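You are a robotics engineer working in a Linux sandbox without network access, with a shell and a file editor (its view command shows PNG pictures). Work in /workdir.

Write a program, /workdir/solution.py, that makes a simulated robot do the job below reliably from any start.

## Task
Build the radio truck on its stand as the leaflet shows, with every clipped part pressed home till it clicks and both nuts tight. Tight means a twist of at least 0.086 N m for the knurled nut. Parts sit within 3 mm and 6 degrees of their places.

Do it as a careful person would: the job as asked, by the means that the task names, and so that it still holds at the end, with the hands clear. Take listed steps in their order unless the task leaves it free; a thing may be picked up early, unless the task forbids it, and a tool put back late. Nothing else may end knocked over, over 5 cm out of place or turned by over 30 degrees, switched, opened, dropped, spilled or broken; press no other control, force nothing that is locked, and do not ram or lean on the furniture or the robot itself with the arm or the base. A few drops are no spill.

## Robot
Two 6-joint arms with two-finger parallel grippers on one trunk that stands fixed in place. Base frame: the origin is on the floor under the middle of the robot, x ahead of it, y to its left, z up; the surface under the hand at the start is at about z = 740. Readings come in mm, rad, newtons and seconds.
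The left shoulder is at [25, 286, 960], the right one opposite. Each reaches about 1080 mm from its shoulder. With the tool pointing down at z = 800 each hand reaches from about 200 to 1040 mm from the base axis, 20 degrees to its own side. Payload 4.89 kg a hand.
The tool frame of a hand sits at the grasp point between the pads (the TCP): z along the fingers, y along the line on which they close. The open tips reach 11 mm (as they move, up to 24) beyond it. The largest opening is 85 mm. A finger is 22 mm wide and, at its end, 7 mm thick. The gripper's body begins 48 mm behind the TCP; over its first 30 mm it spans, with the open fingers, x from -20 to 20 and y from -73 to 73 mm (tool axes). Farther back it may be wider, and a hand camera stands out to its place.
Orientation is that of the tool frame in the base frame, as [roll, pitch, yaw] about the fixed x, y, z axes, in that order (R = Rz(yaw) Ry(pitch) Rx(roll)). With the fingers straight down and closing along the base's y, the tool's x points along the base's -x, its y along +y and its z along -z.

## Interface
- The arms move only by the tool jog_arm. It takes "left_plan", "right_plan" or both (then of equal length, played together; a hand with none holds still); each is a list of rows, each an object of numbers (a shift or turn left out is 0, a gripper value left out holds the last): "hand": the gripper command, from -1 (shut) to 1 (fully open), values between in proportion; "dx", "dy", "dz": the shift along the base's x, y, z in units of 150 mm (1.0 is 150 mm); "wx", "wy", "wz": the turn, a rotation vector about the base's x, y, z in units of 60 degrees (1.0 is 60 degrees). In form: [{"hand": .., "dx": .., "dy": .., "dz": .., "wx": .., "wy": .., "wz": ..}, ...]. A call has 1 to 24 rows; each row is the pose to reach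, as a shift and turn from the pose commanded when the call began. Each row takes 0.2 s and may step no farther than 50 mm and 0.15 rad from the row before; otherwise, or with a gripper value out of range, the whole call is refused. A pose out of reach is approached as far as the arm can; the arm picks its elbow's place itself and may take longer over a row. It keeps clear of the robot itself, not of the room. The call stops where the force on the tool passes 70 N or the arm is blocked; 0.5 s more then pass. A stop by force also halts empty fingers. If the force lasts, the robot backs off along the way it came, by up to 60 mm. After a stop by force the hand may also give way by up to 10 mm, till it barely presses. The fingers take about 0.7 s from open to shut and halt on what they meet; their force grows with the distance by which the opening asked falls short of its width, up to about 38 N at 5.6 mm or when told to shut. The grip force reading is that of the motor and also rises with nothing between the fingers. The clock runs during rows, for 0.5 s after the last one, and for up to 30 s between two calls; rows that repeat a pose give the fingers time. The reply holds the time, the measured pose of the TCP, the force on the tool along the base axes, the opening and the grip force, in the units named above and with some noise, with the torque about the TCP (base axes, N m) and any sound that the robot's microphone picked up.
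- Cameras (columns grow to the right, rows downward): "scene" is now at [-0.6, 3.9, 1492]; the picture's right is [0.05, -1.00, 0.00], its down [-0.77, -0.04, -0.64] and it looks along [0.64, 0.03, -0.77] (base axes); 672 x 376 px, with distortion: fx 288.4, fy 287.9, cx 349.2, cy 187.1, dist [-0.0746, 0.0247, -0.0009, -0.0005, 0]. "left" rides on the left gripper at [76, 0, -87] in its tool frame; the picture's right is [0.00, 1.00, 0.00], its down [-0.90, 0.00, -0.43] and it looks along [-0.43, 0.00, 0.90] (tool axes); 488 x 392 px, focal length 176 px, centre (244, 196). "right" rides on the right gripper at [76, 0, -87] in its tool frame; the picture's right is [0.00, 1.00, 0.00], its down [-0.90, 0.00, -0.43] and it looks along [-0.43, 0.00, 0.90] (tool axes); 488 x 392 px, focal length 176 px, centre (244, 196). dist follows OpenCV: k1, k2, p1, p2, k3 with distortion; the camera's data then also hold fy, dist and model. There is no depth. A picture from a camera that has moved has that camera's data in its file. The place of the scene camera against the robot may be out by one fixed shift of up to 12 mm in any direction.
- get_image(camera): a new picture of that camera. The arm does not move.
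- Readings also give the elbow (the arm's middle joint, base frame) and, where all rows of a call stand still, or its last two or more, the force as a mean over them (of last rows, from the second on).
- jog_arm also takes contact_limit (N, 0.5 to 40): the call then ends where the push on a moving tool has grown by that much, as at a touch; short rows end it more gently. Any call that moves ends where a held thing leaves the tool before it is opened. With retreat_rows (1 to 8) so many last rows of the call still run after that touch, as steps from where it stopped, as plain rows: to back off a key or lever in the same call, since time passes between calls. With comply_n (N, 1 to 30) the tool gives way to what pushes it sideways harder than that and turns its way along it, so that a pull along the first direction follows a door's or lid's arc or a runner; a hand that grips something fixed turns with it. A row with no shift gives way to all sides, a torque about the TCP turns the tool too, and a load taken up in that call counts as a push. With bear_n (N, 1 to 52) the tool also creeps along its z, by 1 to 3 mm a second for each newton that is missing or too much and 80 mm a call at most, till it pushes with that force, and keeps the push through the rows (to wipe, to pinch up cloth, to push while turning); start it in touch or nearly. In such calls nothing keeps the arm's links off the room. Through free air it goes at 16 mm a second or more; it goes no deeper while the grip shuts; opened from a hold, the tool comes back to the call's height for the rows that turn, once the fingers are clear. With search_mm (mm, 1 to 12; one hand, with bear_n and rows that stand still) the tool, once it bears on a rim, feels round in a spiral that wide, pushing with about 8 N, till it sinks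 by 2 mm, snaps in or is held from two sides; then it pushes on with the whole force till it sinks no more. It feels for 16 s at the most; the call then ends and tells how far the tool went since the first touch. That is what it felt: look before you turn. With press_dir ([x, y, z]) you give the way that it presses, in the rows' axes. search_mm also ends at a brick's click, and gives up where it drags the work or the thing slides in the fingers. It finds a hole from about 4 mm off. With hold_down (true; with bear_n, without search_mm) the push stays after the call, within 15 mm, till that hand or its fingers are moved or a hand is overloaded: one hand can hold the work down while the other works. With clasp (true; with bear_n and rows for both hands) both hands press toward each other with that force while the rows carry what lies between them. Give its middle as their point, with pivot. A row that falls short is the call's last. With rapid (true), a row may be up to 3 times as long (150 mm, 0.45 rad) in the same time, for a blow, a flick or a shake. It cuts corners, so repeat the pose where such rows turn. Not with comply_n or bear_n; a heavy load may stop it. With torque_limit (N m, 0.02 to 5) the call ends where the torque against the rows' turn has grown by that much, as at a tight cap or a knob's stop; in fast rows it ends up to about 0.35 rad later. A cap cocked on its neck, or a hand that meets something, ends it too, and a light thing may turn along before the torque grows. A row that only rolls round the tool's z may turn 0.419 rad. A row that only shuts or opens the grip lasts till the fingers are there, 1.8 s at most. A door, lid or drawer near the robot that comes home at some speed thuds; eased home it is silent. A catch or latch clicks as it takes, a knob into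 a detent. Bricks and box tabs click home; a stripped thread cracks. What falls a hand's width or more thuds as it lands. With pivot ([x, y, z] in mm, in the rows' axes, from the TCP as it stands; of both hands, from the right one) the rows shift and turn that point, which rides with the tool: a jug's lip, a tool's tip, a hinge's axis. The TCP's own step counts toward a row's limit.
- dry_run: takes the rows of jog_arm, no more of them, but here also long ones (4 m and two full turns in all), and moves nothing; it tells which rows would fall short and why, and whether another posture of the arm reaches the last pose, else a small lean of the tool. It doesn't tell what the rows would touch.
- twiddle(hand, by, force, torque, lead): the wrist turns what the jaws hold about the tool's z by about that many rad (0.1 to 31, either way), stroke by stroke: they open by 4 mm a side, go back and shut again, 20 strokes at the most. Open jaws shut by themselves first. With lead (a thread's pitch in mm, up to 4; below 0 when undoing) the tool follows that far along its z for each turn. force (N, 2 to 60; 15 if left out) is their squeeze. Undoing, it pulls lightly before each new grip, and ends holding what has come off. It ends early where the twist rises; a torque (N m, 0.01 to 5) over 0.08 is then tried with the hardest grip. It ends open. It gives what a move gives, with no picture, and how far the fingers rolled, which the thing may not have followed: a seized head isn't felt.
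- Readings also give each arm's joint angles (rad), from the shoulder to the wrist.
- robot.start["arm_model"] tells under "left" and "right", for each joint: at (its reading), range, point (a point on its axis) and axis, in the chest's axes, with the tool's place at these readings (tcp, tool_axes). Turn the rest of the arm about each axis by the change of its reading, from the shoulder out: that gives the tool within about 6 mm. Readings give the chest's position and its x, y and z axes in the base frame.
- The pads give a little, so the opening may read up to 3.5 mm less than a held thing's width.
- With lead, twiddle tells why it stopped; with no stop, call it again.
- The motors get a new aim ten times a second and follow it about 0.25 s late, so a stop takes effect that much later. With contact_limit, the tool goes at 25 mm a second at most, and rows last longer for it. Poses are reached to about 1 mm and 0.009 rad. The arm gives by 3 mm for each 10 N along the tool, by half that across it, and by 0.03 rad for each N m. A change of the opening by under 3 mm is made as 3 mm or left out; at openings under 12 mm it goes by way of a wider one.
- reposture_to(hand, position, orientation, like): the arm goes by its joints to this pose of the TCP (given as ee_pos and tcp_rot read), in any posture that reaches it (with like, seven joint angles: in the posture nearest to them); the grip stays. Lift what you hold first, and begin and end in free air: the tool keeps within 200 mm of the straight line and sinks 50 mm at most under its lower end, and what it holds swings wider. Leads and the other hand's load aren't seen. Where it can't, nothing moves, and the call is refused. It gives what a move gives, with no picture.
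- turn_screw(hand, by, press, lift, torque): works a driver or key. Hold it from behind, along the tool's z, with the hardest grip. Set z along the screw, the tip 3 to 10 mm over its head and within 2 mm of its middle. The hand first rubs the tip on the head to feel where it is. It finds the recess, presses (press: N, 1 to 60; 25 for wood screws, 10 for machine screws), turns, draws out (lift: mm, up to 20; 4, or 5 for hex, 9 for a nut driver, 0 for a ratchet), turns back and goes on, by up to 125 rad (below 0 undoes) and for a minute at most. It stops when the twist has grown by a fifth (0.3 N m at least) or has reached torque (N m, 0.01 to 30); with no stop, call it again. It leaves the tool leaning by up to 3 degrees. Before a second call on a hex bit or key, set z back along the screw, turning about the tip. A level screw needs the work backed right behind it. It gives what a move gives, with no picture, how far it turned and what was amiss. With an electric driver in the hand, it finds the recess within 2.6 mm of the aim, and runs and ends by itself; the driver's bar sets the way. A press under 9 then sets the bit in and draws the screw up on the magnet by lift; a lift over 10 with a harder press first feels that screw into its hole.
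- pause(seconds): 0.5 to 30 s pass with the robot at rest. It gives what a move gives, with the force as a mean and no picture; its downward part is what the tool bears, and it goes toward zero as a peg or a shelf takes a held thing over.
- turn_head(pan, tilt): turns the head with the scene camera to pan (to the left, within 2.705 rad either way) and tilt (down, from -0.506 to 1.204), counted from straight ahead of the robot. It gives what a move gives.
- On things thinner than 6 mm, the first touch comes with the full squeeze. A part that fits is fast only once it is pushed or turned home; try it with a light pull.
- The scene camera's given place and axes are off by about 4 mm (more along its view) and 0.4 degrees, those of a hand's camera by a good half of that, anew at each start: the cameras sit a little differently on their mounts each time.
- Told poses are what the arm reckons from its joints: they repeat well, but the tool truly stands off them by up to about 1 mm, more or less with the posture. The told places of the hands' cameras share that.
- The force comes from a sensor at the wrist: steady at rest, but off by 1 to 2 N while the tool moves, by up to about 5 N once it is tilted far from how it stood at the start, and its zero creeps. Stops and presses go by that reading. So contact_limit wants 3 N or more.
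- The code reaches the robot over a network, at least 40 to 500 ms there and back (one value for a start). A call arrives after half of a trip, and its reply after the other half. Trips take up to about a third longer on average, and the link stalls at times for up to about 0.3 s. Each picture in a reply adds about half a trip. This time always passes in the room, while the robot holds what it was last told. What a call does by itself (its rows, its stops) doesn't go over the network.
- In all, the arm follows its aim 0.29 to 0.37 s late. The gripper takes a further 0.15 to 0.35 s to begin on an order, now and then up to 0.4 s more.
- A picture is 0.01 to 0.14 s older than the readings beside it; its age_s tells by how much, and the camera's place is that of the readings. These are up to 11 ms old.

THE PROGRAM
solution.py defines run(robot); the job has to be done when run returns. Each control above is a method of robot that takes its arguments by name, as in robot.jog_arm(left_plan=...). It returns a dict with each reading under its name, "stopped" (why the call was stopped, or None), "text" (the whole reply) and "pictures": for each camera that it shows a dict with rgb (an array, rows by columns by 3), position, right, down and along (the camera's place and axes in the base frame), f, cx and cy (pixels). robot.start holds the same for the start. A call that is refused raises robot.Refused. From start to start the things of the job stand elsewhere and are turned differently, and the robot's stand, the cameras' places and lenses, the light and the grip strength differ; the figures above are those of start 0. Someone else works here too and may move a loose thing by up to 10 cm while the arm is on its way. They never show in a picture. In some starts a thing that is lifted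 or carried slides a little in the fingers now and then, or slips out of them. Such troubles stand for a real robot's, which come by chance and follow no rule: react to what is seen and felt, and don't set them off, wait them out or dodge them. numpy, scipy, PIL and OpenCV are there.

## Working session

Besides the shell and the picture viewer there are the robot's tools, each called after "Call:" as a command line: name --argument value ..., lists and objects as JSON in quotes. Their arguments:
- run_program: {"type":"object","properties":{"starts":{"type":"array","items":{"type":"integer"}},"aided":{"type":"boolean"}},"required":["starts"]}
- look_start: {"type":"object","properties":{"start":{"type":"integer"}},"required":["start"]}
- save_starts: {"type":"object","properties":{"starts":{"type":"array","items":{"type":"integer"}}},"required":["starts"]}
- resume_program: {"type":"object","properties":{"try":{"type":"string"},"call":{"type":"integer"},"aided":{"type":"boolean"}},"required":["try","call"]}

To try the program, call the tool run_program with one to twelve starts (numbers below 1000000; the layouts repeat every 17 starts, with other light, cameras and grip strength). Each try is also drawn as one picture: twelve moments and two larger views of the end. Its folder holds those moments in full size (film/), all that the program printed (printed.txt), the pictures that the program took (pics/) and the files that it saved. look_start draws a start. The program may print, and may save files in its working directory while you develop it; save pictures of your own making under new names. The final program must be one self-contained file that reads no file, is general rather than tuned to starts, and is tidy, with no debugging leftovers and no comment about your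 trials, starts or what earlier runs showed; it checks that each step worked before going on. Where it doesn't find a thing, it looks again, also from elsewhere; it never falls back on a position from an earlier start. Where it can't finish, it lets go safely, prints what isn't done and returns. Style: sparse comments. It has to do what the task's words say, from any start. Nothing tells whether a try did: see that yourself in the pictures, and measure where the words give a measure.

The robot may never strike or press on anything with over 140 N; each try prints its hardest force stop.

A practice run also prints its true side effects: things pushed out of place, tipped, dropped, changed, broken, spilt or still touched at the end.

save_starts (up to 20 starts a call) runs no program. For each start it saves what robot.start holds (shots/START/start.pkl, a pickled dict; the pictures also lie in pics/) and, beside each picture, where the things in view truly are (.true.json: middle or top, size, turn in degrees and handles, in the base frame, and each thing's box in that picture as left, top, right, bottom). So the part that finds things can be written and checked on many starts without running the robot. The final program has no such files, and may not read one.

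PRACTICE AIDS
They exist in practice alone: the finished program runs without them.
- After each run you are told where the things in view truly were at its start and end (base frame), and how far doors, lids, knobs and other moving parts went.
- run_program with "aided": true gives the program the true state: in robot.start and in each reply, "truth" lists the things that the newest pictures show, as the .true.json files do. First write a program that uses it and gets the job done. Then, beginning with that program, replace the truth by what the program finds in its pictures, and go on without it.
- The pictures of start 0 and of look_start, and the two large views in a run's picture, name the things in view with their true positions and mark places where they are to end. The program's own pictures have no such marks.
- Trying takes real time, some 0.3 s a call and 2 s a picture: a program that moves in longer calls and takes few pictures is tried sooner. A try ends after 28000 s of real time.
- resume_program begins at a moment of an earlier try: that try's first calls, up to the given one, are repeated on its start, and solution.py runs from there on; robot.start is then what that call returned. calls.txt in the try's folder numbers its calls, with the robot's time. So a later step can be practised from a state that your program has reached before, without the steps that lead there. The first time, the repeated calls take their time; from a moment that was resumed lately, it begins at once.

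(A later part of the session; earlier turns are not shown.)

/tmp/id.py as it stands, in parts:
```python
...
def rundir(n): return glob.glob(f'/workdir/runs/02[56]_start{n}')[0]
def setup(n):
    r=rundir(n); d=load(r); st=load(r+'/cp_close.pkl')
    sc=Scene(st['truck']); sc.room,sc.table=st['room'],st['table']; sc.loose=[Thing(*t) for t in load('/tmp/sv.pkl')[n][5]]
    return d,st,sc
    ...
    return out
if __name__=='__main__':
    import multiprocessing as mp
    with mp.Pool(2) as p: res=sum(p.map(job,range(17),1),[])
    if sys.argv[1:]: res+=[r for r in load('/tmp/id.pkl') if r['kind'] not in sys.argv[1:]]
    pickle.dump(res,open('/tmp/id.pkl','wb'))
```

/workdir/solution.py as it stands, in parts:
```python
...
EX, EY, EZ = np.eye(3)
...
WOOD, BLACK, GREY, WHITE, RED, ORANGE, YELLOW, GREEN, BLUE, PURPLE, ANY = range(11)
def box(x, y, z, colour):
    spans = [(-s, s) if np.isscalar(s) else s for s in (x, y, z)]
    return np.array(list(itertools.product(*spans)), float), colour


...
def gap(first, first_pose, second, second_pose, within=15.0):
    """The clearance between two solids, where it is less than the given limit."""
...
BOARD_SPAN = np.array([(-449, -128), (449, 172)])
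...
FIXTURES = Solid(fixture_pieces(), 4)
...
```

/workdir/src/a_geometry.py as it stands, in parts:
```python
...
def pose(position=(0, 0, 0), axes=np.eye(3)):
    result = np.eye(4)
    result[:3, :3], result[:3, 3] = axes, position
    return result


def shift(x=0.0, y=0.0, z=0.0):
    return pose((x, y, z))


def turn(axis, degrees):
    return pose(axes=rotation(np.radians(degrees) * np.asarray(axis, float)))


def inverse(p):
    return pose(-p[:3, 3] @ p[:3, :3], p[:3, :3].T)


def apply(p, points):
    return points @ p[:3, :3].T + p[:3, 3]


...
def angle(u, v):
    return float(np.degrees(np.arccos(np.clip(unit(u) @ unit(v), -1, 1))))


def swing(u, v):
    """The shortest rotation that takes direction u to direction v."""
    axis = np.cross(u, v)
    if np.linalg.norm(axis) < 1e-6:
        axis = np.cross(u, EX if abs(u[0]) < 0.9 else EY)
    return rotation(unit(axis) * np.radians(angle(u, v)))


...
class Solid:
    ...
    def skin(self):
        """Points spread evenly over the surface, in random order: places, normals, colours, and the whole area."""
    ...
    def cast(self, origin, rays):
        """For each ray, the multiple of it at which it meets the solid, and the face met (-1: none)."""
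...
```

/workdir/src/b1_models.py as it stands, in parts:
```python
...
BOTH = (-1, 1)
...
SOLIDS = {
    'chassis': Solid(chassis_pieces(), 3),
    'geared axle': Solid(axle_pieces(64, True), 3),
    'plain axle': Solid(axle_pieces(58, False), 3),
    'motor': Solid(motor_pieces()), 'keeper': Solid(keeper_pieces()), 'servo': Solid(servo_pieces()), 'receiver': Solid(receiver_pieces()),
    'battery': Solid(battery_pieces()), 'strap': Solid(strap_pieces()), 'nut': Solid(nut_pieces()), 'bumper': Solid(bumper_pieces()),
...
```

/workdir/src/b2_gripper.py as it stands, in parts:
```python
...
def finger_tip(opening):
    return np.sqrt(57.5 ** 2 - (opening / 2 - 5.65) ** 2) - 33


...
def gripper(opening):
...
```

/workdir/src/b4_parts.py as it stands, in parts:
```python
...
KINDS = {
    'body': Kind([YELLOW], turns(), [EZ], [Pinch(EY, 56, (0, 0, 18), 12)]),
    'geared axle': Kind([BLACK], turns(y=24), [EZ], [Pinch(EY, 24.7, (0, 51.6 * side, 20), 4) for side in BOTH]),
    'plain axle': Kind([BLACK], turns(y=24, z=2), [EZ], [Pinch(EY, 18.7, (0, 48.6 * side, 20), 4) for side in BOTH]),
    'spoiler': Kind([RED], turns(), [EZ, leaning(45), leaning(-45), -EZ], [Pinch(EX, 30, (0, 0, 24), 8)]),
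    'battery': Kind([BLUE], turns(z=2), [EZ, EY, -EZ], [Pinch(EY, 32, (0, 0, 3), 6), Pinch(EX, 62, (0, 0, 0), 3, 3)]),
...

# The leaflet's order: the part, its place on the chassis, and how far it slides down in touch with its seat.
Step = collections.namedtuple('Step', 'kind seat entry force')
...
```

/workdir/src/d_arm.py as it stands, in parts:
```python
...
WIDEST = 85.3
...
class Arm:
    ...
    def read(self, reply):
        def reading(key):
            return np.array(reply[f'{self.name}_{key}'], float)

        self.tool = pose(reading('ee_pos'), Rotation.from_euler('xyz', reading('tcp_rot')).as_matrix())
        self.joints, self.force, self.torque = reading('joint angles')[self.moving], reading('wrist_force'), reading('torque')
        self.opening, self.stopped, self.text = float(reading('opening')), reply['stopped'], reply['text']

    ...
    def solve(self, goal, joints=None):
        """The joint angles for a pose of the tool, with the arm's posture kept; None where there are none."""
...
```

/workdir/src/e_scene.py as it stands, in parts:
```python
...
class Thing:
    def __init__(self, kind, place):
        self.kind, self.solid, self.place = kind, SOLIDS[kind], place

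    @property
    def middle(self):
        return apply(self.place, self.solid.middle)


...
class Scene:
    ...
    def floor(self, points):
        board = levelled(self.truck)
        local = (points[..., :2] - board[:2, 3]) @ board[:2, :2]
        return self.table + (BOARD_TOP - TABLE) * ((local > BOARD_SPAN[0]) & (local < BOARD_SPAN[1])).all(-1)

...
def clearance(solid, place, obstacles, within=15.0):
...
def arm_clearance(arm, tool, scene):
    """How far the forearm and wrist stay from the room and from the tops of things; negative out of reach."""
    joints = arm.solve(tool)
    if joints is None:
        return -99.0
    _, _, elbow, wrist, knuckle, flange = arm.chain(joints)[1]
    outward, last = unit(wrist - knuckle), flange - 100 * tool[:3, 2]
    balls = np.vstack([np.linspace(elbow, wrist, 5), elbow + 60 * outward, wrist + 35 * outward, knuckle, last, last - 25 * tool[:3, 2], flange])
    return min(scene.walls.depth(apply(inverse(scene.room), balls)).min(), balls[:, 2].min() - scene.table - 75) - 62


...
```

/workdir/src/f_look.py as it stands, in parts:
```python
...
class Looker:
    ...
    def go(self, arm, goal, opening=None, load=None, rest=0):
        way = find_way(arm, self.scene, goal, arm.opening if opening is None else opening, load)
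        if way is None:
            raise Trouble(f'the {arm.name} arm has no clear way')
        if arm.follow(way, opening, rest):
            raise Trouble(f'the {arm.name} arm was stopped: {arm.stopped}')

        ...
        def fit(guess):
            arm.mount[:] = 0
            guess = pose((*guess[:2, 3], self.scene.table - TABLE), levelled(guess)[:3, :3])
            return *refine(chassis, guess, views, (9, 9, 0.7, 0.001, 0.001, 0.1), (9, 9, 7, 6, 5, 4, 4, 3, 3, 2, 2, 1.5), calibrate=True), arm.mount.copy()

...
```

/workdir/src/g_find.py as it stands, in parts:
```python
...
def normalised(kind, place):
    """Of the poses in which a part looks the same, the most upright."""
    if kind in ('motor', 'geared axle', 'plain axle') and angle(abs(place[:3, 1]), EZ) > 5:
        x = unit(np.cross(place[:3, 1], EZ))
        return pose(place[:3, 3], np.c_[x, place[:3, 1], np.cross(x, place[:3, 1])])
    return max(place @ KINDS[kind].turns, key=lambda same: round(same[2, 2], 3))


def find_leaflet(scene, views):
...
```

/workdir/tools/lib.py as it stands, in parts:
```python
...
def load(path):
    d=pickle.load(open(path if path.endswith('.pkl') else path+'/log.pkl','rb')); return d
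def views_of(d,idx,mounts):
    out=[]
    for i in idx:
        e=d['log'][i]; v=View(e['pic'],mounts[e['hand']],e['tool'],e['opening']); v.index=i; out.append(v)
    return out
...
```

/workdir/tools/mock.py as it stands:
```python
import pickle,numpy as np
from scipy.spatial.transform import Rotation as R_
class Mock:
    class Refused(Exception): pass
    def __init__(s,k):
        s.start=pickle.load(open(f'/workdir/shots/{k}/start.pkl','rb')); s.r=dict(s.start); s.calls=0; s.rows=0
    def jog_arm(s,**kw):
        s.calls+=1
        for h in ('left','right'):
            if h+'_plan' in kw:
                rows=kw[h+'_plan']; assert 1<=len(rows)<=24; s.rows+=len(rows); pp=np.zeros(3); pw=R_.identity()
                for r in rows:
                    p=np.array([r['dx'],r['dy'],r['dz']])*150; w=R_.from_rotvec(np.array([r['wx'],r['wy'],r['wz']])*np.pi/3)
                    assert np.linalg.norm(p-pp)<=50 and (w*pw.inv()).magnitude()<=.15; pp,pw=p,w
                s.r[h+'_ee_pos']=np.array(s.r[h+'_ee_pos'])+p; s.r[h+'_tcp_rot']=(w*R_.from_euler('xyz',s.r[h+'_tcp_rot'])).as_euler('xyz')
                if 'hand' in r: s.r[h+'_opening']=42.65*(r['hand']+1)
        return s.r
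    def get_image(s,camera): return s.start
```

```bash
cd /workdir; cat > src/h_grasp.py <<'E'


# ---------------------------------------------------------------- choosing a grasp

# The tool's pose counts from the part.
Grasp = collections.namedtuple('Grasp', 'tool width cost')
Plan = collections.namedtuple('Plan', 'arm grasp start end opening cost')
RELEASE = 4.5


@functools.cache
def grasps(kind):
    found = []
    for axis, width, point, depth, cost in KINDS[kind].pinches:
        for side, degrees, less, slide in itertools.product(BOTH, np.arange(0, 360, 7.5), (0, 2, 4), np.arange(-7.5, 8, 2.5)):
            along = np.cos(np.radians(degrees)) * -EZ + np.sin(np.radians(degrees)) * np.cross(axis, EZ)
            axes = np.c_[np.cross(side * axis, along), side * axis, along]
            tool = pose(point + axes @ (slide, 0, depth - less - finger_tip(width)), axes)
            found.append(Grasp(tool, width, cost + 0.4 * less + 0.2 * abs(slide) + 0.02 * slide ** 2))
    return found


@functools.cache
def hold_cost(kind, index):
    """What speaks against a grasp by itself: pads that hardly meet the part, or a hand that meets it elsewhere."""
    tool, width, _ = grasps(kind)[index]
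    pad = np.stack(np.meshgrid(np.arange(-10, 10.1), [width / 2 - 0.7], finger_tip(width) - np.arange(1, 30)), -1).reshape(-1, 3)
    area = min((SOLIDS[kind].depth(apply(tool, pad * (1, side, 1))) < 0).sum() for side in BOTH)
    return 30 / area if area >= 8 and gap(gripper(round(width + 3)), tool, SOLIDS[kind], np.eye(4)) > 0.5 else np.inf


def relief(scene, obstacles, centre):
    """The height of all that stands round a point, as a function of points."""
    steps = np.arange(-90, 90.1, 1.5)
    origins = np.stack(np.meshgrid(centre[0] + steps, centre[1] + steps, [scene.table + 160], indexing='ij'), -1).reshape(-1, 3)
    tops = scene.floor(origins)
    for solid, place in obstacles:
        corners = apply(place, solid.corners)
        over = np.nonzero(((origins > corners.min(0)) & (origins < corners.max(0)))[:, :2].all(1))[0]
        reach, _ = solid.cast(apply(inverse(place), origins[over]), np.tile(-place[2, :3], (len(over), 1)))
        tops[over] = np.maximum(tops[over], origins[over, 2] - reach)

    def height(points):
        cells = ((points[..., :2] - origins[0, :2]) / 1.5 + 0.5).astype(int)
        inside = ((cells >= 0) & (cells < len(steps))).all(-1)
        return np.where(inside, tops[(cells[..., 0] * len(steps) + cells[..., 1]) * inside], scene.table)

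    return height


@functools.cache
def hand_points(opening):
    hand = gripper(opening)
    return np.vstack([hand.probes[hand.probes[:, 2] > -12][::2], hand.corners[ConvexHull(hand.corners).vertices]])


def above(height, tools, opening):
    """For many poses of the tool at once, how far the hand stays above a relief."""
    points = hand_points(round(opening)) @ tools[:, :3, :3].transpose(0, 2, 1) + tools[:, None, :3, 3]
    return (points[..., 2] - height(points)).min(1)


def stance_cost(arm, tool, width, opening, scene, obstacles, retreat):
    """What speaks against gripping here and leaving along the retreat; infinite where the hand does not fit."""
    if arm_clearance(arm, tool, scene) < 0:
        return np.inf
    room = 5.0
    for back, spread in ((0, opening), (0, width), (12, opening), (30, opening), (55, opening)):
        room = clearance(gripper(round(spread)), pose(back * retreat) @ tool, obstacles, room)
        if room < 0.4:
            return np.inf
    if arm_clearance(arm, pose(45 * retreat + 45 * EZ) @ tool, scene) < 0:
        return np.inf
    return 2.5 / room + 0.1 * arm.solve(tool)[5] ** 2


def best_end(arm, grasp, scene, obstacles, ends, height, fall=0.0):
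    """The cheapest of some end poses, and its cost. The part may be let go from a little above them."""
    tools = ends @ grasp.tool
    room = above(height, tools, grasp.width + RELEASE)
    lifts = (1 - room).clip(0, fall)
    costs = [(stance_cost(arm, shift(z=lift) @ tool, grasp.width, grasp.width + RELEASE, scene, obstacles, EZ) + 0.4 * lift, shift(z=lift) @ end)
             for end, tool, lift, free in zip(ends, tools, lifts, room + lifts > 0) if free]
    return min(costs, key=lambda entry: entry[0], default=(np.inf, None))


def plan_move(arms, scene, thing, ends, most_tilt, tilt_cost, fall=0.0):
    """The best way to take a thing and to bring it to one of these poses at one place; None where there is none."""
    obstacles, kind = scene.obstacles(thing), thing.kind
    here, there = relief(scene, obstacles, thing.middle), relief(scene, obstacles, apply(ends[0], thing.solid.middle))
    tools, widths, costs = (np.array(column) for column in zip(*grasps(kind)))
    starts = thing.place @ KINDS[kind].turns
    first, last = (np.degrees(np.arccos((-places[:, 2, :3] @ tools[:, :3, 2].T).clip(-1, 1))) for places in (starts, ends[:1]))
    costs = np.where((first < 58) & (last < most_tilt), costs + (first / 25) ** 2 + tilt_cost * last, np.inf)
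    order = np.argsort(costs, None)[:np.isfinite(costs).sum()]

    def options():
        for chunk in range(0, len(order), 400):
            which, index = np.unravel_index(order[chunk:chunk + 400], costs.shape)
            free = np.zeros(len(index), bool)
            for width in set(widths[index]):
                same = widths[index] == width
                free[same] = above(here, starts[which[same]] @ tools[index[same]], width + 7) > 0.3
            yield from ((costs[i, j], starts[i], j) for i, j in zip(which[free], index[free]) if np.isfinite(hold_cost(kind, j)))

    ending = functools.cache(lambda arm, index: best_end(arm, grasps(kind)[index], scene, obstacles, ends, there, fall))
    best = Plan(None, None, None, None, None, np.inf)
    for count, (cost, start, index) in enumerate(options()):
        if cost + 1.3 > best.cost or count > (120 if best.arm else 1500):
            break
        grasp = grasps(kind)[index]
        tool = start @ grasp.tool
        for arm in arms:
            total = cost + hold_cost(kind, index) + max(0, arm.side * (scene.truck[1, 3] - thing.middle[1])) / 100
            for opening, price in ((min(grasp.width + 14, WIDEST), 0), (grasp.width + 7, 1.5)):
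                if total + price + 1 < best.cost and gap(gripper(round(opening)), grasp.tool, thing.solid, np.eye(4)) > 1:
                    taking = total + price + stance_cost(arm, tool, grasp.width, opening, scene, obstacles, -tool[:3, 2])
                    if taking + 0.5 < best.cost:
                        leaving, end = ending(arm, index)
                        best = min(best, Plan(arm, grasp, start, end, opening, taking + leaving), key=lambda plan: plan.cost)
    return best if best.arm else None


def seatings(step, scene):
    """The poses in which a part is in its seat."""
    same = [same for same in KINDS[step.kind].turns if same[2, 2] > 0.999]
    return scene.truck @ step.seat @ np.array(same[::1 + len(same) // 24])


def free_spots(scene, thing, up):
    """Open places on level ground, best first: for each, the poses there in which the thing has this side up."""
    corner, cell = np.array([-540, -270]), 3
    free = np.zeros((150, 340), np.uint8)
    free[1:-1, 1:-1] = 1
    cv2.rectangle(free, *((BOARD_SPAN - corner) // cell).tolist(), 0)
    outlines = [points for points, _ in FIXTURES.pieces[1:] + [box(165, 85, 1, ANY)]]
    outlines += [apply(inverse(scene.room) @ other.place, other.solid.corners) for other in scene.loose if other is not thing]
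    for points in outlines:
        cv2.fillConvexPoly(free, cv2.convexHull(((points[:, :2] - corner) / cell).astype(np.int32)), 0)
    room = cv2.distanceTransform(free, cv2.DIST_L2, 5) * cell
    spots = np.stack(np.meshgrid(np.arange(-480, 430, 12), np.arange(-210, 150, 12)), -1).reshape(-1, 2)
    lying = np.array([turn(EZ, yaw) @ pose(axes=swing(up, EZ)) @ pose(-thing.solid.middle) for yaw in range(0, 360, 30)])

    def room_at(points):
        cells = ((points - corner) / cell).astype(int).clip(0, np.array(free.shape[::-1]) - 1)
        return room[cells[..., 1], cells[..., 0]]

    margins = np.array([room_at(spots[:, None] + apply(place, thing.solid.skin[0][:150])[:, :2]).min(1) for place in lying])
    away = np.linalg.norm(spots - apply(inverse(scene.room), thing.middle)[:2], axis=1)
    merits = np.where(margins.max(0) > 10, np.minimum(margins.max(0), 50) - 0.04 * away - 0.05 * (abs(spots[:, 0]) - 330).clip(0), -np.inf)
    while np.isfinite(merits.max()):
        best = merits.argmax()
        base = apply(scene.room, np.r_[spots[best], 0])
        base[2] = scene.floor(base) - apply(lying[0], thing.solid.corners)[:, 2].min()
        yield pose(base, scene.room[:3, :3]) @ lying[margins[:, best] > max(10, 0.5 * min(margins[:, best].max(), 50))]
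        merits[np.linalg.norm(spots - spots[best], axis=1) < 120] = -np.inf


def plan_put_down(arms, scene, thing):
    """A way to lay a thing in the open, as nearly upright as it can be turned in one go."""
    now = normalised(thing.kind, thing.place)[2, 2]
    for up in sorted(KINDS[thing.kind].ups, key=lambda up: (-round(up[2], 2), -up @ thing.place[2, :3])):
        for ends in itertools.islice(free_spots(scene, thing, up), 2 if up[2] > now - 0.3 else 0):
            if plan := plan_move(arms, scene, thing, ends, 55, 0.04, 5):
                return plan
    return None
E
python - <<'E'
def sub(f,a,b,n=1):
    s=open(f).read(); assert s.count(a)>=1,(f,a); open(f,'w').write(s.replace(a,b) if n==0 else s.replace(a,b,n))
f='/workdir/src/e_scene.py'
sub(f,"""    return min(scene.walls.depth(apply(inverse(scene.room), balls)).min(), balls[:, 2].min() - scene.table - 75) - 62
""","""    radii = np.r_[np.full(len(balls) - 1, 62), 45]
    tall = [(scene.walls, scene.room)] + [(solid, place) for solid, place in scene.obstacles() if solid is SOLIDS['aerial']]
    return min([(solid.depth(apply(inverse(place), balls)) - radii).min() for solid, place in tall] + [(balls[:, 2] - radii).min() - scene.table - 75])
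""")
sub(f,"        self.kind, self.solid, self.place = kind, SOLIDS[kind], place\n","        self.kind, self.solid, self.place = kind, SOLIDS[kind], place\n        self.examined = self.doubted = False\n")
s=open('/workdir/src/b4_parts.py').read()
a=s.index("# The leaflet's order")
s=s[:a]+'''# The leaflet's order: the part, its place on the chassis, how far it slides down into its seat, and the most force (N).
Step = collections.namedtuple('Step', 'kind seat entry force clipped', defaults=(6, False))
DECK = 44.0
STEPS = [
    Step('motor', shift(-68, 0.7, 13), 14),
    Step('geared axle', shift(-87.7, 0, 13.5), 18),
    Step('plain axle', shift(85.3, 0, 13.5), 18),
    Step('keeper', shift(-88, 0, 27.7), 13, 30, True),
    Step('keeper', shift(85, 0, 27.7), 13, 30, True),
    Step('receiver', shift(55, 15, 8), 6, 28, True),
    Step('servo', shift(55, -15.7, 15), 6, 28, True),
    Step('battery', shift(-8, 0, 9), 8),
    Step('strap', shift(-8, 0, 18), 16),
    Step('nut', shift(-47, 0, 27.5), 13, 4),
    Step('nut', shift(31, 0, 27.5), 13, 4),
    Step('bumper', shift(-129, 0, 8), 10, 28, True),
    Step('bumper', shift(129, 0, 8), 10, 28, True),
    Step('body', shift(0, 0, DECK), 30),
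    Step('stopper', shift(-106, 0, DECK + 6.7), 10, 34, True),
    Step('stopper', shift(104, 0, DECK + 6.7), 10, 34, True),
    Step('aerial', shift(66, 27, DECK - 2), 12, 20, True),
    Step('lamp bar', shift(4, 0, DECK + 35), 8, 28, True),
    Step('spoiler', shift(-76, 0, DECK), 8, 28, True),
]
'''
open('/workdir/src/b4_parts.py','w').write(s)
E
cat > /tmp/plan.py <<'E'
exec(open('/tmp/id.py').read().split("if __name__")[0])
from mock import Mock
res=pickle.load(open('/tmp/id.pkl','rb'))
def world(n):
    d,st,sc=setup(n); r=Mock(0); r.start=st['start']; k=Looker(r); k.scene=sc
    find_leaflet(sc,views_of(d,load(rundir(n)+'/cp_stock.pkl')['survey'],d['mount']))
    for t in sc.loose:
        for x in res:
            if x['n']==n and x['kind']==t.kind and np.linalg.norm(Thing(t.kind,x['fits'][0][0]).middle-t.middle)<20 and x['fits'][0][2]>.45: t.place=x['fits'][0][0]
    if n==7:
        t=[t for t in sc.loose if t.kind=='stopper']; g=[x['fits'][0][0] for x in res if x['n']==7 and x['kind']=='stopper' and x['fits'][0][2]>.53]
        for a,b in zip(t,g): a.place=b
    return k
def tl(T): return round(angle(T[:3,2],-EZ))
def job(n):
    k=world(n); sc=k.scene; out=[f'{n}:']
    def put(t,why):
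        t0=time.time(); p=plan_put_down(k.arms,sc,t); dt=time.time()-t0
        if p is None: out.append(f'!!NO-PUT {t.kind}({dt:.0f}s)'); return False
        out.append(f"{why}-{t.kind}[{angle(t.place[:3,2],EZ):.0f}>{angle(p.end[:3,2],EZ):.0f} c{p.cost:.0f}"+(f" {dt:.0f}s]" if dt>8 else "]"))
        t.place=p.end.copy(); t.place[2,3]-=apply(t.place,t.solid.corners)[:,2].min()-sc.floor(t.middle); return True
    for step in STEPS:
        for t in in_the_way(step,sc): put(t,'clr')
        for i in range(5):
            t=max((t for t in sc.loose if t.kind==step.kind),key=lambda t:t.place[2,2]); t0=time.time()
            p=plan_move(k.arms,sc,t,seatings(step,sc),26,.125); dt=time.time()-t0
            if dt>8: out.append(f'({step.kind} {dt:.0f}s)')
            if p or not put(t,'trn'): break
        if not p: out.append(f'!!FAIL {step.kind}')
        elif p.cost>7.5: out.append(f'{step.kind}:c{p.cost:.0f},t{tl(p.start@p.grasp.tool)}/{tl(p.end@p.grasp.tool)}')
        sc.loose.remove(t); sc.fitted.append(Thing(step.kind,step.seat))
    return ' '.join(out)
if __name__=='__main__':
    import multiprocessing as mp
    with mp.Pool(2) as p:
        for s in p.imap(job,[int(a) for a in sys.argv[1:]] or range(17)): print(s,flush=True)
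E
cat >> src/h_grasp.py <<'E'


def in_the_way(step, scene):
    """The loose things that a part which juts out over the chassis would cover or hem in."""
    solid, seat = SOLIDS[step.kind], scene.truck @ step.seat
    return [thing for thing in scene.loose if solid.high[1] > 36 and thing.kind != step.kind and any(
        gap(thing.solid, shift(z=lift) @ thing.place, solid, seat, 30) < (28 if thing.solid.radius < 60 else 5) for lift in (0, 20, 40, 60))]
E
export OMP_NUM_THREADS=1; time timeout 560 python /tmp/plan.py 0 1 2 3
```

```text
0: clr-keeper[0>0 c2] clr-nut[0>0 c3] clr-stopper[0>0 c2] trn-lamp bar[90>90 c2] trn-lamp bar[90>0 c21]
1: clr-receiver[0>0 c1] clr-stopper[0>0 c2] clr-stopper[0>0 c3] clr-strap[0>0 c2] (keeper 16s) !!NO-PUT keeper(44s) !!FAIL keeper trn-servo[90>90 c3] trn-servo[90>0 c12] aerial:c10,t15/15
2: clr-strap[0>0 c2] keeper:c8,t27/22 !!NO-PUT receiver(21s) !!FAIL receiver trn-servo[90>0 c14] trn-bumper[90>90 c2 10s] trn-bumper[90>90 c2 13s] trn-bumper[90>90 c2 12s] trn-bumper[90>90 c2 12s] trn-bumper[90>90 c2 13s] !!FAIL bumper aerial:c10,t15/15
3: clr-nut[0>0 c2] clr-stopper[0>0 c4] trn-servo[90>90 c3] trn-servo[90>0 c11] (bumper 20s) bumper:c15,t23/23 aerial:c9,t15/15
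real	2m31.004s
user	4m57.369s
sys	0m0.292s
```

```bash
cd /workdir; ls; wc -l src/*.py dev/*.py tools/*.py; cat src/a_geometry.py
```

```text
dev
pics
runs
shots
solution.py
src
start0
tools
v
   211 src/a_geometry.py
   138 src/b1_models.py
    29 src/b2_gripper.py
    36 src/b3_bench.py
    61 src/b4_parts.py
   282 src/c_vision.py
   119 src/d_arm.py
   112 src/e_scene.py
    97 src/f_look.py
   130 src/g_find.py
   173 src/h_grasp.py
    34 src/i_build.py
    20 dev/e1.py
    13 dev/e2.py
    13 dev/e3.py
    26 dev/e4.py
     3 dev/peek.py
    43 dev/rec.py
    11 dev/survey.py
    29 dev/x.py
    49 tools/ba.py
     6 tools/build.py
    12 tools/d7.py
    68 tools/fit0.py
    21 tools/geo.py
    46 tools/lib.py
     8 tools/m.py
    18 tools/mock.py
    43 tools/ortho.py
    48 tools/x0.py
  1899 total
"""Builds the radio truck on its stand, part by part, in the order of the leaflet."""
import collections
import functools
import itertools

import cv2
import numpy as np
from scipy.spatial import ConvexHull
from scipy.spatial.transform import Rotation

cv2.setNumThreads(1)

# ---------------------------------------------------------------- poses (4 x 4, mm)

EX, EY, EZ = np.eye(3)
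RANDOM = np.random.default_rng(0)


def unit(v):
    return v / (np.linalg.norm(v, axis=-1, keepdims=True) + 1e-12)


def rotation(vector):
    return Rotation.from_rotvec(vector).as_matrix()


def rotvec(matrix):
    return Rotation.from_matrix(matrix).as_rotvec()


def pose(position=(0, 0, 0), axes=np.eye(3)):
    result = np.eye(4)
    result[:3, :3], result[:3, 3] = axes, position
    return result


def shift(x=0.0, y=0.0, z=0.0):
    return pose((x, y, z))


def turn(axis, degrees):
    return pose(axes=rotation(np.radians(degrees) * np.asarray(axis, float)))


def inverse(p):
    return pose(-p[:3, 3] @ p[:3, :3], p[:3, :3].T)


def apply(p, points):
    return points @ p[:3, :3].T + p[:3, 3]


def nudged(p, step):
    """The pose shifted by step[:3] and turned about its own origin by step[3:]."""
    return pose(p[:3, 3] + step[:3], rotation(step[3:6]) @ p[:3, :3])


def difference(a, b):
    return np.r_[a[:3, 3] - b[:3, 3], rotvec(a[:3, :3] @ b[:3, :3].T)]


def distance(a, b):
    return float(np.linalg.norm(a[:3, 3] - b[:3, 3]))


def angle(u, v):
    return float(np.degrees(np.arccos(np.clip(unit(u) @ unit(v), -1, 1))))


def swing(u, v):
    """The shortest rotation that takes direction u to direction v."""
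    axis = np.cross(u, v)
    if np.linalg.norm(axis) < 1e-6:
        axis = np.cross(u, EX if abs(u[0]) < 0.9 else EY)
    return rotation(unit(axis) * np.radians(angle(u, v)))


# ---------------------------------------------------------------- solids made of convex pieces

WOOD, BLACK, GREY, WHITE, RED, ORANGE, YELLOW, GREEN, BLUE, PURPLE, METAL, ANY, HOLE = range(13)


def box(x, y, z, colour):
    spans = [(-s, s) if np.isscalar(s) else s for s in (x, y, z)]
    return np.array(list(itertools.product(*spans)), float), colour


def rod(axis, at, profile, colour, sides=20):
    """A convex turned piece along an axis; the profile lists (height, radius)."""
    a = (np.arange(sides) + 0.5) * 2 * np.pi / sides
    rings = [np.c_[at[0] + r * np.cos(a), at[1] + r * np.sin(a), np.full(sides, h)] for h, r in profile]
    return np.vstack(rings)[:, {'x': [2, 0, 1], 'y': [0, 2, 1], 'z': [0, 1, 2]}[axis]], colour


def tube(axis, at, span, radius, colour, sides=20):
    return rod(axis, at, [(span[0], radius), (span[1], radius)], colour, sides)


def slab(half_x, half_y, radius, z, colour):
    a = np.radians(np.linspace(0, 90, 5))
    corner = np.c_[half_x - radius + radius * np.cos(a), half_y - radius + radius * np.sin(a)]
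    return np.array([(sx * x, sy * y, h) for x, y in corner for sx in (-1, 1) for sy in (-1, 1) for h in z]), colour


def hull(points, colour):
    return np.array(points, float), colour


class Solid:
    def __init__(self, pieces, spacing=2.0):
        self.pieces = pieces
        self.corners = np.vstack([points for points, _ in pieces])
        self.low, self.high = self.corners.min(0), self.corners.max(0)
        self.middle = (self.low + self.high) / 2
        self.radius = float(np.linalg.norm(self.corners - self.middle, axis=1).max())
        planes, owners, samples = [], [], []
        for index, (points, _) in enumerate(pieces):
            shell = ConvexHull(points)
            faces, face_of = np.unique(shell.equations.round(4) + 0.0, axis=0, return_inverse=True)
            planes.append(faces)
            owners += [index] * len(faces)
            for i, k in zip(*np.nonzero(face_of[shell.neighbors] > face_of[:, None])):
                a, b = points[np.delete(shell.simplices[i], k)]
                length = np.linalg.norm(b - a)
                count = max(1, round(length / spacing))
                common = np.r_[(b - a) / length, faces[face_of[i], :3], faces[face_of[shell.neighbors[i, k]], :3], length / count]
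                samples.append(np.c_[a + np.outer((np.arange(count) + 0.5) / count, b - a), np.tile(common, (count, 1))])
        self.planes = np.vstack(planes).astype(np.float32)
        self.owners = np.array(owners)
        self.first = np.searchsorted(self.owners, np.arange(len(pieces) + 1))
        self.colours = np.array([colour for _, colour in pieces])[self.owners]
        self.bounds = np.array([(points.min(0), points.max(0)) for points, _ in pieces], np.float32)
        self.edges = np.vstack(samples)
        self.probes = np.vstack([self.corners, self.edges[:, :3]])
        self.sharp = (self.edges[:, 6:9] * self.edges[:, 9:12]).sum(1) < 0.8

    def depth(self, points):
        """How far each point lies outside the solid (negative: inside)."""
        heights = self.planes[:, :3] @ points.T.astype(np.float32) + self.planes[:, 3:]
        return np.min([heights[a:b].max(0) for a, b in itertools.pairwise(self.first)], axis=0)

    def skin(self):
        """Points spread evenly over the surface, in random order: places, normals, colours, and the whole area."""
        shells = [ConvexHull(points) for points, _ in self.pieces]
        corners = np.vstack([shell.points[shell.simplices] for shell in shells])
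        normals = np.vstack([shell.equations[:, :3] for shell in shells])
        colours = np.concatenate([[colour] * len(shell.simplices) for shell, (_, colour) in zip(shells, self.pieces)])
        areas = np.linalg.norm(np.cross(corners[:, 1] - corners[:, 0], corners[:, 2] - corners[:, 0]), axis=1) / 2
        which = RANDOM.choice(len(areas), 3000, p=areas / areas.sum())
        points = np.einsum('nk,nkd->nd', RANDOM.dirichlet((1, 1, 1), len(which)), corners[which])
        bare = self.depth(points + 0.1 * normals[which]) > 0.05
        points, which = points[bare], which[bare]
        order, apart = [0], np.full(len(points), np.inf)
        marks = np.c_[points, normals[which] * 2]
        while len(order) < 500:
            apart = np.minimum(apart, np.linalg.norm(marks - marks[order[-1]], axis=1))
            order.append(int(apart.argmax()))
        return points[order].astype(np.float32), normals[which[order]].astype(np.float32), colours[which[order]], areas.sum() * bare.mean()

    def cast(self, origin, rays):
        """For each ray, the multiple of it at which it meets the solid, and the face met (-1: none)."""
        rays = rays.astype(np.float32)
        origin = np.broadcast_to(origin, rays.shape).astype(np.float32)
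        reach, face = np.full(len(rays), np.inf, np.float32), np.full(len(rays), -1)
        scale = 1 / np.where(rays == 0, np.float32(1e-9), rays)
        ends = [(self.bounds[:, side, :, None] - origin.T) * scale.T for side in (0, 1)]
        near, far = np.minimum(*ends).max(1), np.maximum(*ends).min(1)
        for index, passes in enumerate((near <= far) & (far > 0)):
            which = np.nonzero(passes & (near[index] < reach))[0]
            if len(which):
                planes = self.planes[self.first[index]:self.first[index + 1]]
                slope = planes[:, :3] @ rays[which].T + np.float32(1e-12)
                cut = -(planes[:, :3] @ origin[which].T + planes[:, 3:]) / slope
                entries = np.where(slope < 0, cut, -np.inf)
                entry = entries.max(0)
                met = (entry < np.where(slope > 0, cut, np.inf).min(0)) & (entry > 0) & (entry < reach[which])
                reach[which[met]], face[which[met]] = entry[met], self.first[index] + entries.argmax(0)[met]
        return reach, face

    def outline(self, eye, width):
        """Edge points seen from the eye: place, direction across, length, and the faces on either side."""
        sight = self.edges[:, :3] - eye
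        front_a, front_b = (self.edges[:, 6:9] * sight).sum(1) < 0, (self.edges[:, 9:12] * sight).sum(1) < 0
        edges = self.edges[(front_a != front_b) | (self.sharp & front_a)]
        sight = edges[:, :3] - eye
        depth = np.linalg.norm(sight, axis=1)
        across = np.cross(sight / depth[:, None], edges[:, 3:6])
        length, across = edges[:, 12] * np.linalg.norm(across, axis=1), unit(across)
        reach, face = self.cast(eye, np.vstack([sight - width * across, sight + width * across]))
        gap, face = (np.minimum(reach, 9).reshape(2, -1) - 1) * depth, face.reshape(2, -1)
        colour = np.where(face < 0, -1, self.colours[face])
        bent = (self.planes[face[0], :3] * self.planes[face[1], :3]).sum(1) < 0.8
        keep = (gap.min(0) > -1 - 6 * width) & (gap.min(0) < 1 + 6 * width)
        keep &= (colour[0] != colour[1]) | bent | (abs(gap[0] - gap[1]) > 6)
        flip = gap[0] > gap[1]
        across[flip], face[:, flip] = -across[flip], face[::-1, flip]
        return edges[keep, :3], across[keep], length[keep], face[:, keep]


def gap(first, first_pose, second, second_pose, within=15.0):
    """The clearance between two solids, where it is less than the given limit."""
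    relative = inverse(second_pose) @ first_pose
    least = within
    if np.linalg.norm(apply(relative, first.middle) - second.middle) < first.radius + second.radius + within:
        for a, b, move in ((first, second, relative), (second, first, inverse(relative))):
            points = apply(move, a.probes)
            points = points[((points > b.low - least) & (points < b.high + least)).all(1)]
            if len(points):
                least = min(least, float(b.depth(points).min()))
    return least
```

```bash
cd /workdir; cat src/b1_models.py src/b2_gripper.py src/b3_bench.py
```

```text
# ---------------------------------------------------------------- the kit; x to the truck's front, y to its left

BOTH = (-1, 1)
THIN = 0.15


def sided(span, side):
    return side * span[0], side * span[1]


def post(x, y, profile, colour=GREY):
    return rod('z', (x, y), profile, colour, 12)


def spot(x, y, z, radius, colour):
    return tube('z', (x, y), (z - THIN, z + THIN), radius, colour, 12)


def brackets(x, y, half_x, half_y, arm, height):
    pieces = []
    for end in BOTH:
        pieces.append(box(np.add(x, sided((half_x, half_x + 2), end)), (y - half_y - 2, y + half_y + 2), (0, height), GREY))
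        pieces += [box(np.add(x, sided((half_x - arm, half_x), end)), np.add(y, sided((half_y, half_y + 2), side)), (0, height), GREY) for side in BOTH]
    return pieces


def chassis_pieces():
    pieces = [slab(138, 34, 10, (-2.6, 0), GREY), hull([(x, y, z) for x, y in ((110, -7), (110, 7), (118.5, 0)) for z in (0, THIN)], WHITE)]
    for side in BOTH:
        pieces.append(box((-76, 73), sided((31.4, 34), side), (0, 10.6), GREY))
        for x in (-88, 85):
            pieces.append(box((x - 3.3, x + 3.3), sided((24, 34), side), (0, 11.4), GREY))
            pieces += [hull([(x + end * (7.65 + a * (4.35 - cut)), side * (29 + b * (5 - cut)), z)
                             for a in BOTH for b in BOTH for z, cut in ((0, 0), (25.5, 0), (27.5, 1.1))], GREY) for end in BOTH]
        pieces += [post(129 * end, 15 * side, [(0, 2.3), (9, 2.3)]) for end in BOTH]
    pieces += brackets(-8, 0, 31.6, 16.6, 14, 5) + brackets(55, 15, 13.6, 8.7, 6, 3) + brackets(55, -15.7, 12.1, 6.6, 5, 4)
    for x in (-106, 104):
        pieces += [post(x, 0, [(0, 4), (42, 4)]), post(x, 0, [(42, 2.5), (53, 2.5)])]
    for x in (-47, 31):
        pieces += [post(x, 0, [(0, 4), (18, 4)]), post(x, 0, [(18, 1.8), (33, 1.8)], ANY)]
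    return pieces


def axle_pieces(outer, geared):
    pieces = [tube('y', (0, 0), (-35, 35), 2.8, ANY, 12), tube('y', (0, 0), (-12, 12), 4.8, BLACK, 12)]
    for side in BOTH:
        pieces += [rod('y', (0, 0), [(side * 39.3, 27), (side * 42, 29.6), (side * (outer - 3), 29.6), (side * outer, 27)], BLACK, 24),
                   tube('y', (0, 0), sided((39.1, outer + THIN), side), 18, ANY),
                   tube('y', (0, 0), sided((34.4, 39), side), 4.3, BLACK, 12)]
    if geared:
        pieces.append(tube('y', (0, 0), (15, 21), 13, WHITE))
    return pieces


def motor_pieces():
    return [rod('y', (0, 0), [(-15.5, 12), (9.5, 12), (11, 10.5)], METAL), tube('y', (0, 0), (-20.5, -15.5), 12, RED),
            tube('y', (0, 0), (-21, -20.5), 11.5, ANY), tube('y', (0, 0), (11, 15), 1.2, ANY, 8), tube('y', (0, 0), (15, 21), 8.5, YELLOW)]


def keeper_pieces():
    pieces = [box(11.5, 34.5, (0, 2.5), BLUE), box(5, 16, (2.5, 11.5), BLUE)]
    for side in BOTH:
        pieces += [box(7, sided((32, 34.5), side), (-7, 0), BLUE), box(3, sided((24, 32), side), (-11.5, 0), BLUE)]
    return pieces


def servo_pieces():
    return [box(11.5, 6, (-15, 7), PURPLE), tube('z', (5.5, 0), (7, 11), 5.5, PURPLE), tube('z', (5.5, 0), (11, 13), 2.3, WHITE, 12),
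            box((-8, 9), 2, (13, 14.7), WHITE)]


def receiver_pieces():
    return [box(13, 8, 8, GREEN)] + [box((x - 1, x + 1), 5.5, (8, 8 + THIN), HOLE) for x in (-8, -4, 4, 8)]


def battery_pieces():
    return [box(31, 16, 9, BLUE), box(27.5, 13, (9, 9 + THIN), WHITE)]


def strap_pieces():
    return [slab(46, 7, 5, (0, 3), BLACK), box(16, 3.5, (3, 13), BLACK)] + [spot(39 * side, 0, z, 2.5, ANY) for side in BOTH for z in (0, 3)]


def nut_pieces():
    return [tube('z', (0, 0), (-6.3, 6.3), 7.8, RED)] + [spot(0, 0, 6.3 * side, 2.4, HOLE) for side in BOTH]


def bumper_pieces():
    return [slab(8.5, 29, 6, (-8, 8), ORANGE)] + [spot(0, 15 * side, 8 * end, 2.6, HOLE) for side in BOTH for end in BOTH]


def body_pieces():
    def pane(points, out):
        return hull([np.add(p, lift * np.array(out)) for p in points for lift in (-1, 0.3)], BLACK)

    cab = [(x, side * 28, z) for side in BOTH for x, z in ((-36, 0), (46, 0), (-32, 29), (22, 29))]
    pieces = [slab(118, 38, 14, (-24.5, 0), YELLOW), hull(cab, YELLOW), box((52, 92), 13, (0, 1.5), YELLOW),
              pane([(x, side * 26, z) for side in BOTH for x, z in ((42.5, 4.2), (24, 26.6))], (0.77, 0, 0.64)),
              box((118, 118.3), 13, (-17, -5), BLACK), post(66, 27, [(0, 4.5), (10, 4.5)], BLACK)]
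    pieces += [spot(x, 0, 0, 2.9, BLACK) for x in (-106, 104)]
    for side in BOTH:
        pieces += [post(-76, 18 * side, [(0, 2), (7, 2)], YELLOW), post(4, 15 * side, [(29, 2), (36, 2)], YELLOW),
                   pane([(x, side * 28, z) for x, z in ((-24, 5), (38, 5), (20, 25), (-24, 25))], (0, side, 0)),
                   box(100, sided((38, 38.2), side), (-11, -8), BLACK)]
    return pieces


def spoiler_pieces():
    pieces = [box(15, 44, (22, 25), RED), box((-15, -13), 44, (25, 31), RED)]
    for side in BOTH:
        pieces += [box(17, sided((44, 46), side), (19, 34), RED), post(0, 18 * side, [(0, 5), (22, 5)], RED)]
    return pieces


def lamp_bar_pieces():
    return [box(5.5, 25, 6, BLACK)] + [tube('x', (y, 0), (5.5, 6.5), 4, WHITE, 12) for y in (-18, -6, 6, 18)] + [
        spot(0, 15 * side, 6 * end, 2.4, HOLE) for side in BOTH for end in BOTH]


def stopper_pieces():
    return [rod('z', (0, 0), [(-6.7, 7), (5.2, 7), (6.7, 5.5)], BLACK), spot(0, 0, -6.7, 2.8, HOLE)]


def aerial_pieces():
    return [post(0, 0, [(0, 2), (13, 2)], BLACK), post(0, 0, [(13, 4.1), (29, 4.1)], BLACK), post(0, 0, [(29, 1.6), (118.5, 1.6)], WHITE),
            post(0, 0, [(118.5, 2.5), (125, 2.5)], RED)]


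SOLIDS = {
    'chassis': Solid(chassis_pieces(), 3),
    'geared axle': Solid(axle_pieces(64, True), 3),
    'plain axle': Solid(axle_pieces(58, False), 3),
    'motor': Solid(motor_pieces()), 'keeper': Solid(keeper_pieces()), 'servo': Solid(servo_pieces()), 'receiver': Solid(receiver_pieces()),
    'battery': Solid(battery_pieces()), 'strap': Solid(strap_pieces()), 'nut': Solid(nut_pieces()), 'bumper': Solid(bumper_pieces()),
    'body': Solid(body_pieces(), 3), 'spoiler': Solid(spoiler_pieces()), 'lamp bar': Solid(lamp_bar_pieces()), 'stopper': Solid(stopper_pieces()), 'aerial': Solid(aerial_pieces()),
}


# ---------------------------------------------------------------- the gripper, in the tool frame

def finger_tip(opening):
    return np.sqrt(57.5 ** 2 - (opening / 2 - 5.65) ** 2) - 33


@functools.cache
def gripper(opening):
    def link(half_x, joints, side):
        ring = np.radians(np.arange(22.5, 360, 45))
        return hull([(x, side * (y + 6.3 * np.cos(a)), z + 6.3 * np.sin(a)) for x in (-half_x, half_x) for y, z in joints for a in ring], BLACK)

    pad, tip = opening / 2, finger_tip(opening)
    swung = 0.51 - np.arcsin((pad - 5.65) / 57.5)
    inner, outer, crank = (pad + 7.5, tip - 44.5), (pad + 25.5, tip - 51), (30.6 + 32 * np.cos(swung), -83.5 + 32 * np.sin(swung))
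    pieces = []
    for side in BOTH:
        pieces += [box(11, sided((pad, pad + 7), side), (tip - 37.5, tip), BLACK),
                   hull([(x, side * (pad + y), tip - z) for x in (-7, 7) for y, z in ((7, 6), (13, 9), (14.5, 44), (7, 44))], BLACK),
                   link(13.5, (inner, outer), side), link(17, (inner, (13.2, -77.5)), side), link(16, (outer, crank), side)]
    pieces += [hull([(a * x, b * y, z) for a in BOTH for b in BOTH for x, y, z in ((13, 21, -48), (18, 38, -66), (20, 42, -100))], BLACK),
               tube('z', (0, 0), (-200, -95), 40, BLACK, 12), box((-57, -36), 17, (-123, -84), BLACK),
               hull([(x, y, z) for y in (-16, 16) for x, z in ((38, -125), (38, -112), (62, -90), (90, -77), (100, -98), (70, -112))], BLACK)]
    return Solid(pieces, 6)


PADS = Solid([box((-11.3, 10.7), sided((42.6, 49.6), side), (-26.5, 10), BLACK) for side in BOTH], 1)


# ---------------------------------------------------------------- the workplace, seen from the chassis on its stand

TABLE, BOARD_TOP = -41.0, -27.0
BOARD_SPAN = np.array([(-449, -128), (449, 172)])


def easel(x, foot):
    return hull([(end, y, z) for end in x for y, z in ((foot, TABLE), (foot + 156, 230), (foot + 220, TABLE))], WHITE)


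def room_solid(leaflet_span, leaflet_foot):
    return Solid([box((-900, 1500), (-900, 900), (-80, TABLE), WOOD), box((-900, -625), (-900, 900), (TABLE, 1200), GREY),
                  box((-900, 1500), (375, 900), (TABLE, 1200), GREY), box((295, 1500), (265, 400), (185, 255), WHITE),
                  easel(leaflet_span, leaflet_foot), easel((590, 1060), 158)], 40)


def fixture_pieces():
    def block(x, y, height):
        return box(x, y, (BOARD_TOP, BOARD_TOP + height), WOOD)

    pieces = [box(*BOARD_SPAN.T, (TABLE, BOARD_TOP), WOOD), block((241, 270), (3, 31), 15)]
    pieces += [block((x - 3.5, x + 3.5), (32, 152), 3) for x in (-329, -290, -244, -205)]
    pieces += [block((-401, -366), (y - 3, y + 3), 12) for y in (25, 48)] + [block((x - 12, x + 12), (-68, -28), 10) for x in (-263, -205)]
    pieces += [block((383, 387), (y - 2, y + 2), 8) for y in (0, -36)]
    for side in BOTH:
        pieces += [block(sided((26, 50), side), 46, 23.6), block(sided((138.5, 150), side), 15, 31)]
        pieces += [block(sided((26, 50), side), sided((34.5, 46), end), 31) for end in BOTH]
    return pieces


FIXTURES = Solid(fixture_pieces(), 4)
NEIGHBOURS = Solid([box((485, 610), (-135, -65), (TABLE, 0), GREEN), box((488, 592), (-22, 22), (TABLE, -3), WHITE),
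                    box((492, 558), (68, 108), (TABLE, 18), YELLOW)], 4)
LEAFLET = Solid([hull([(x, y + back, z - 36) for x in (-210, 210) for y, z in ((0, 0), (125, 216.5)) for back in (0, 3)], WHITE)], 8)
```

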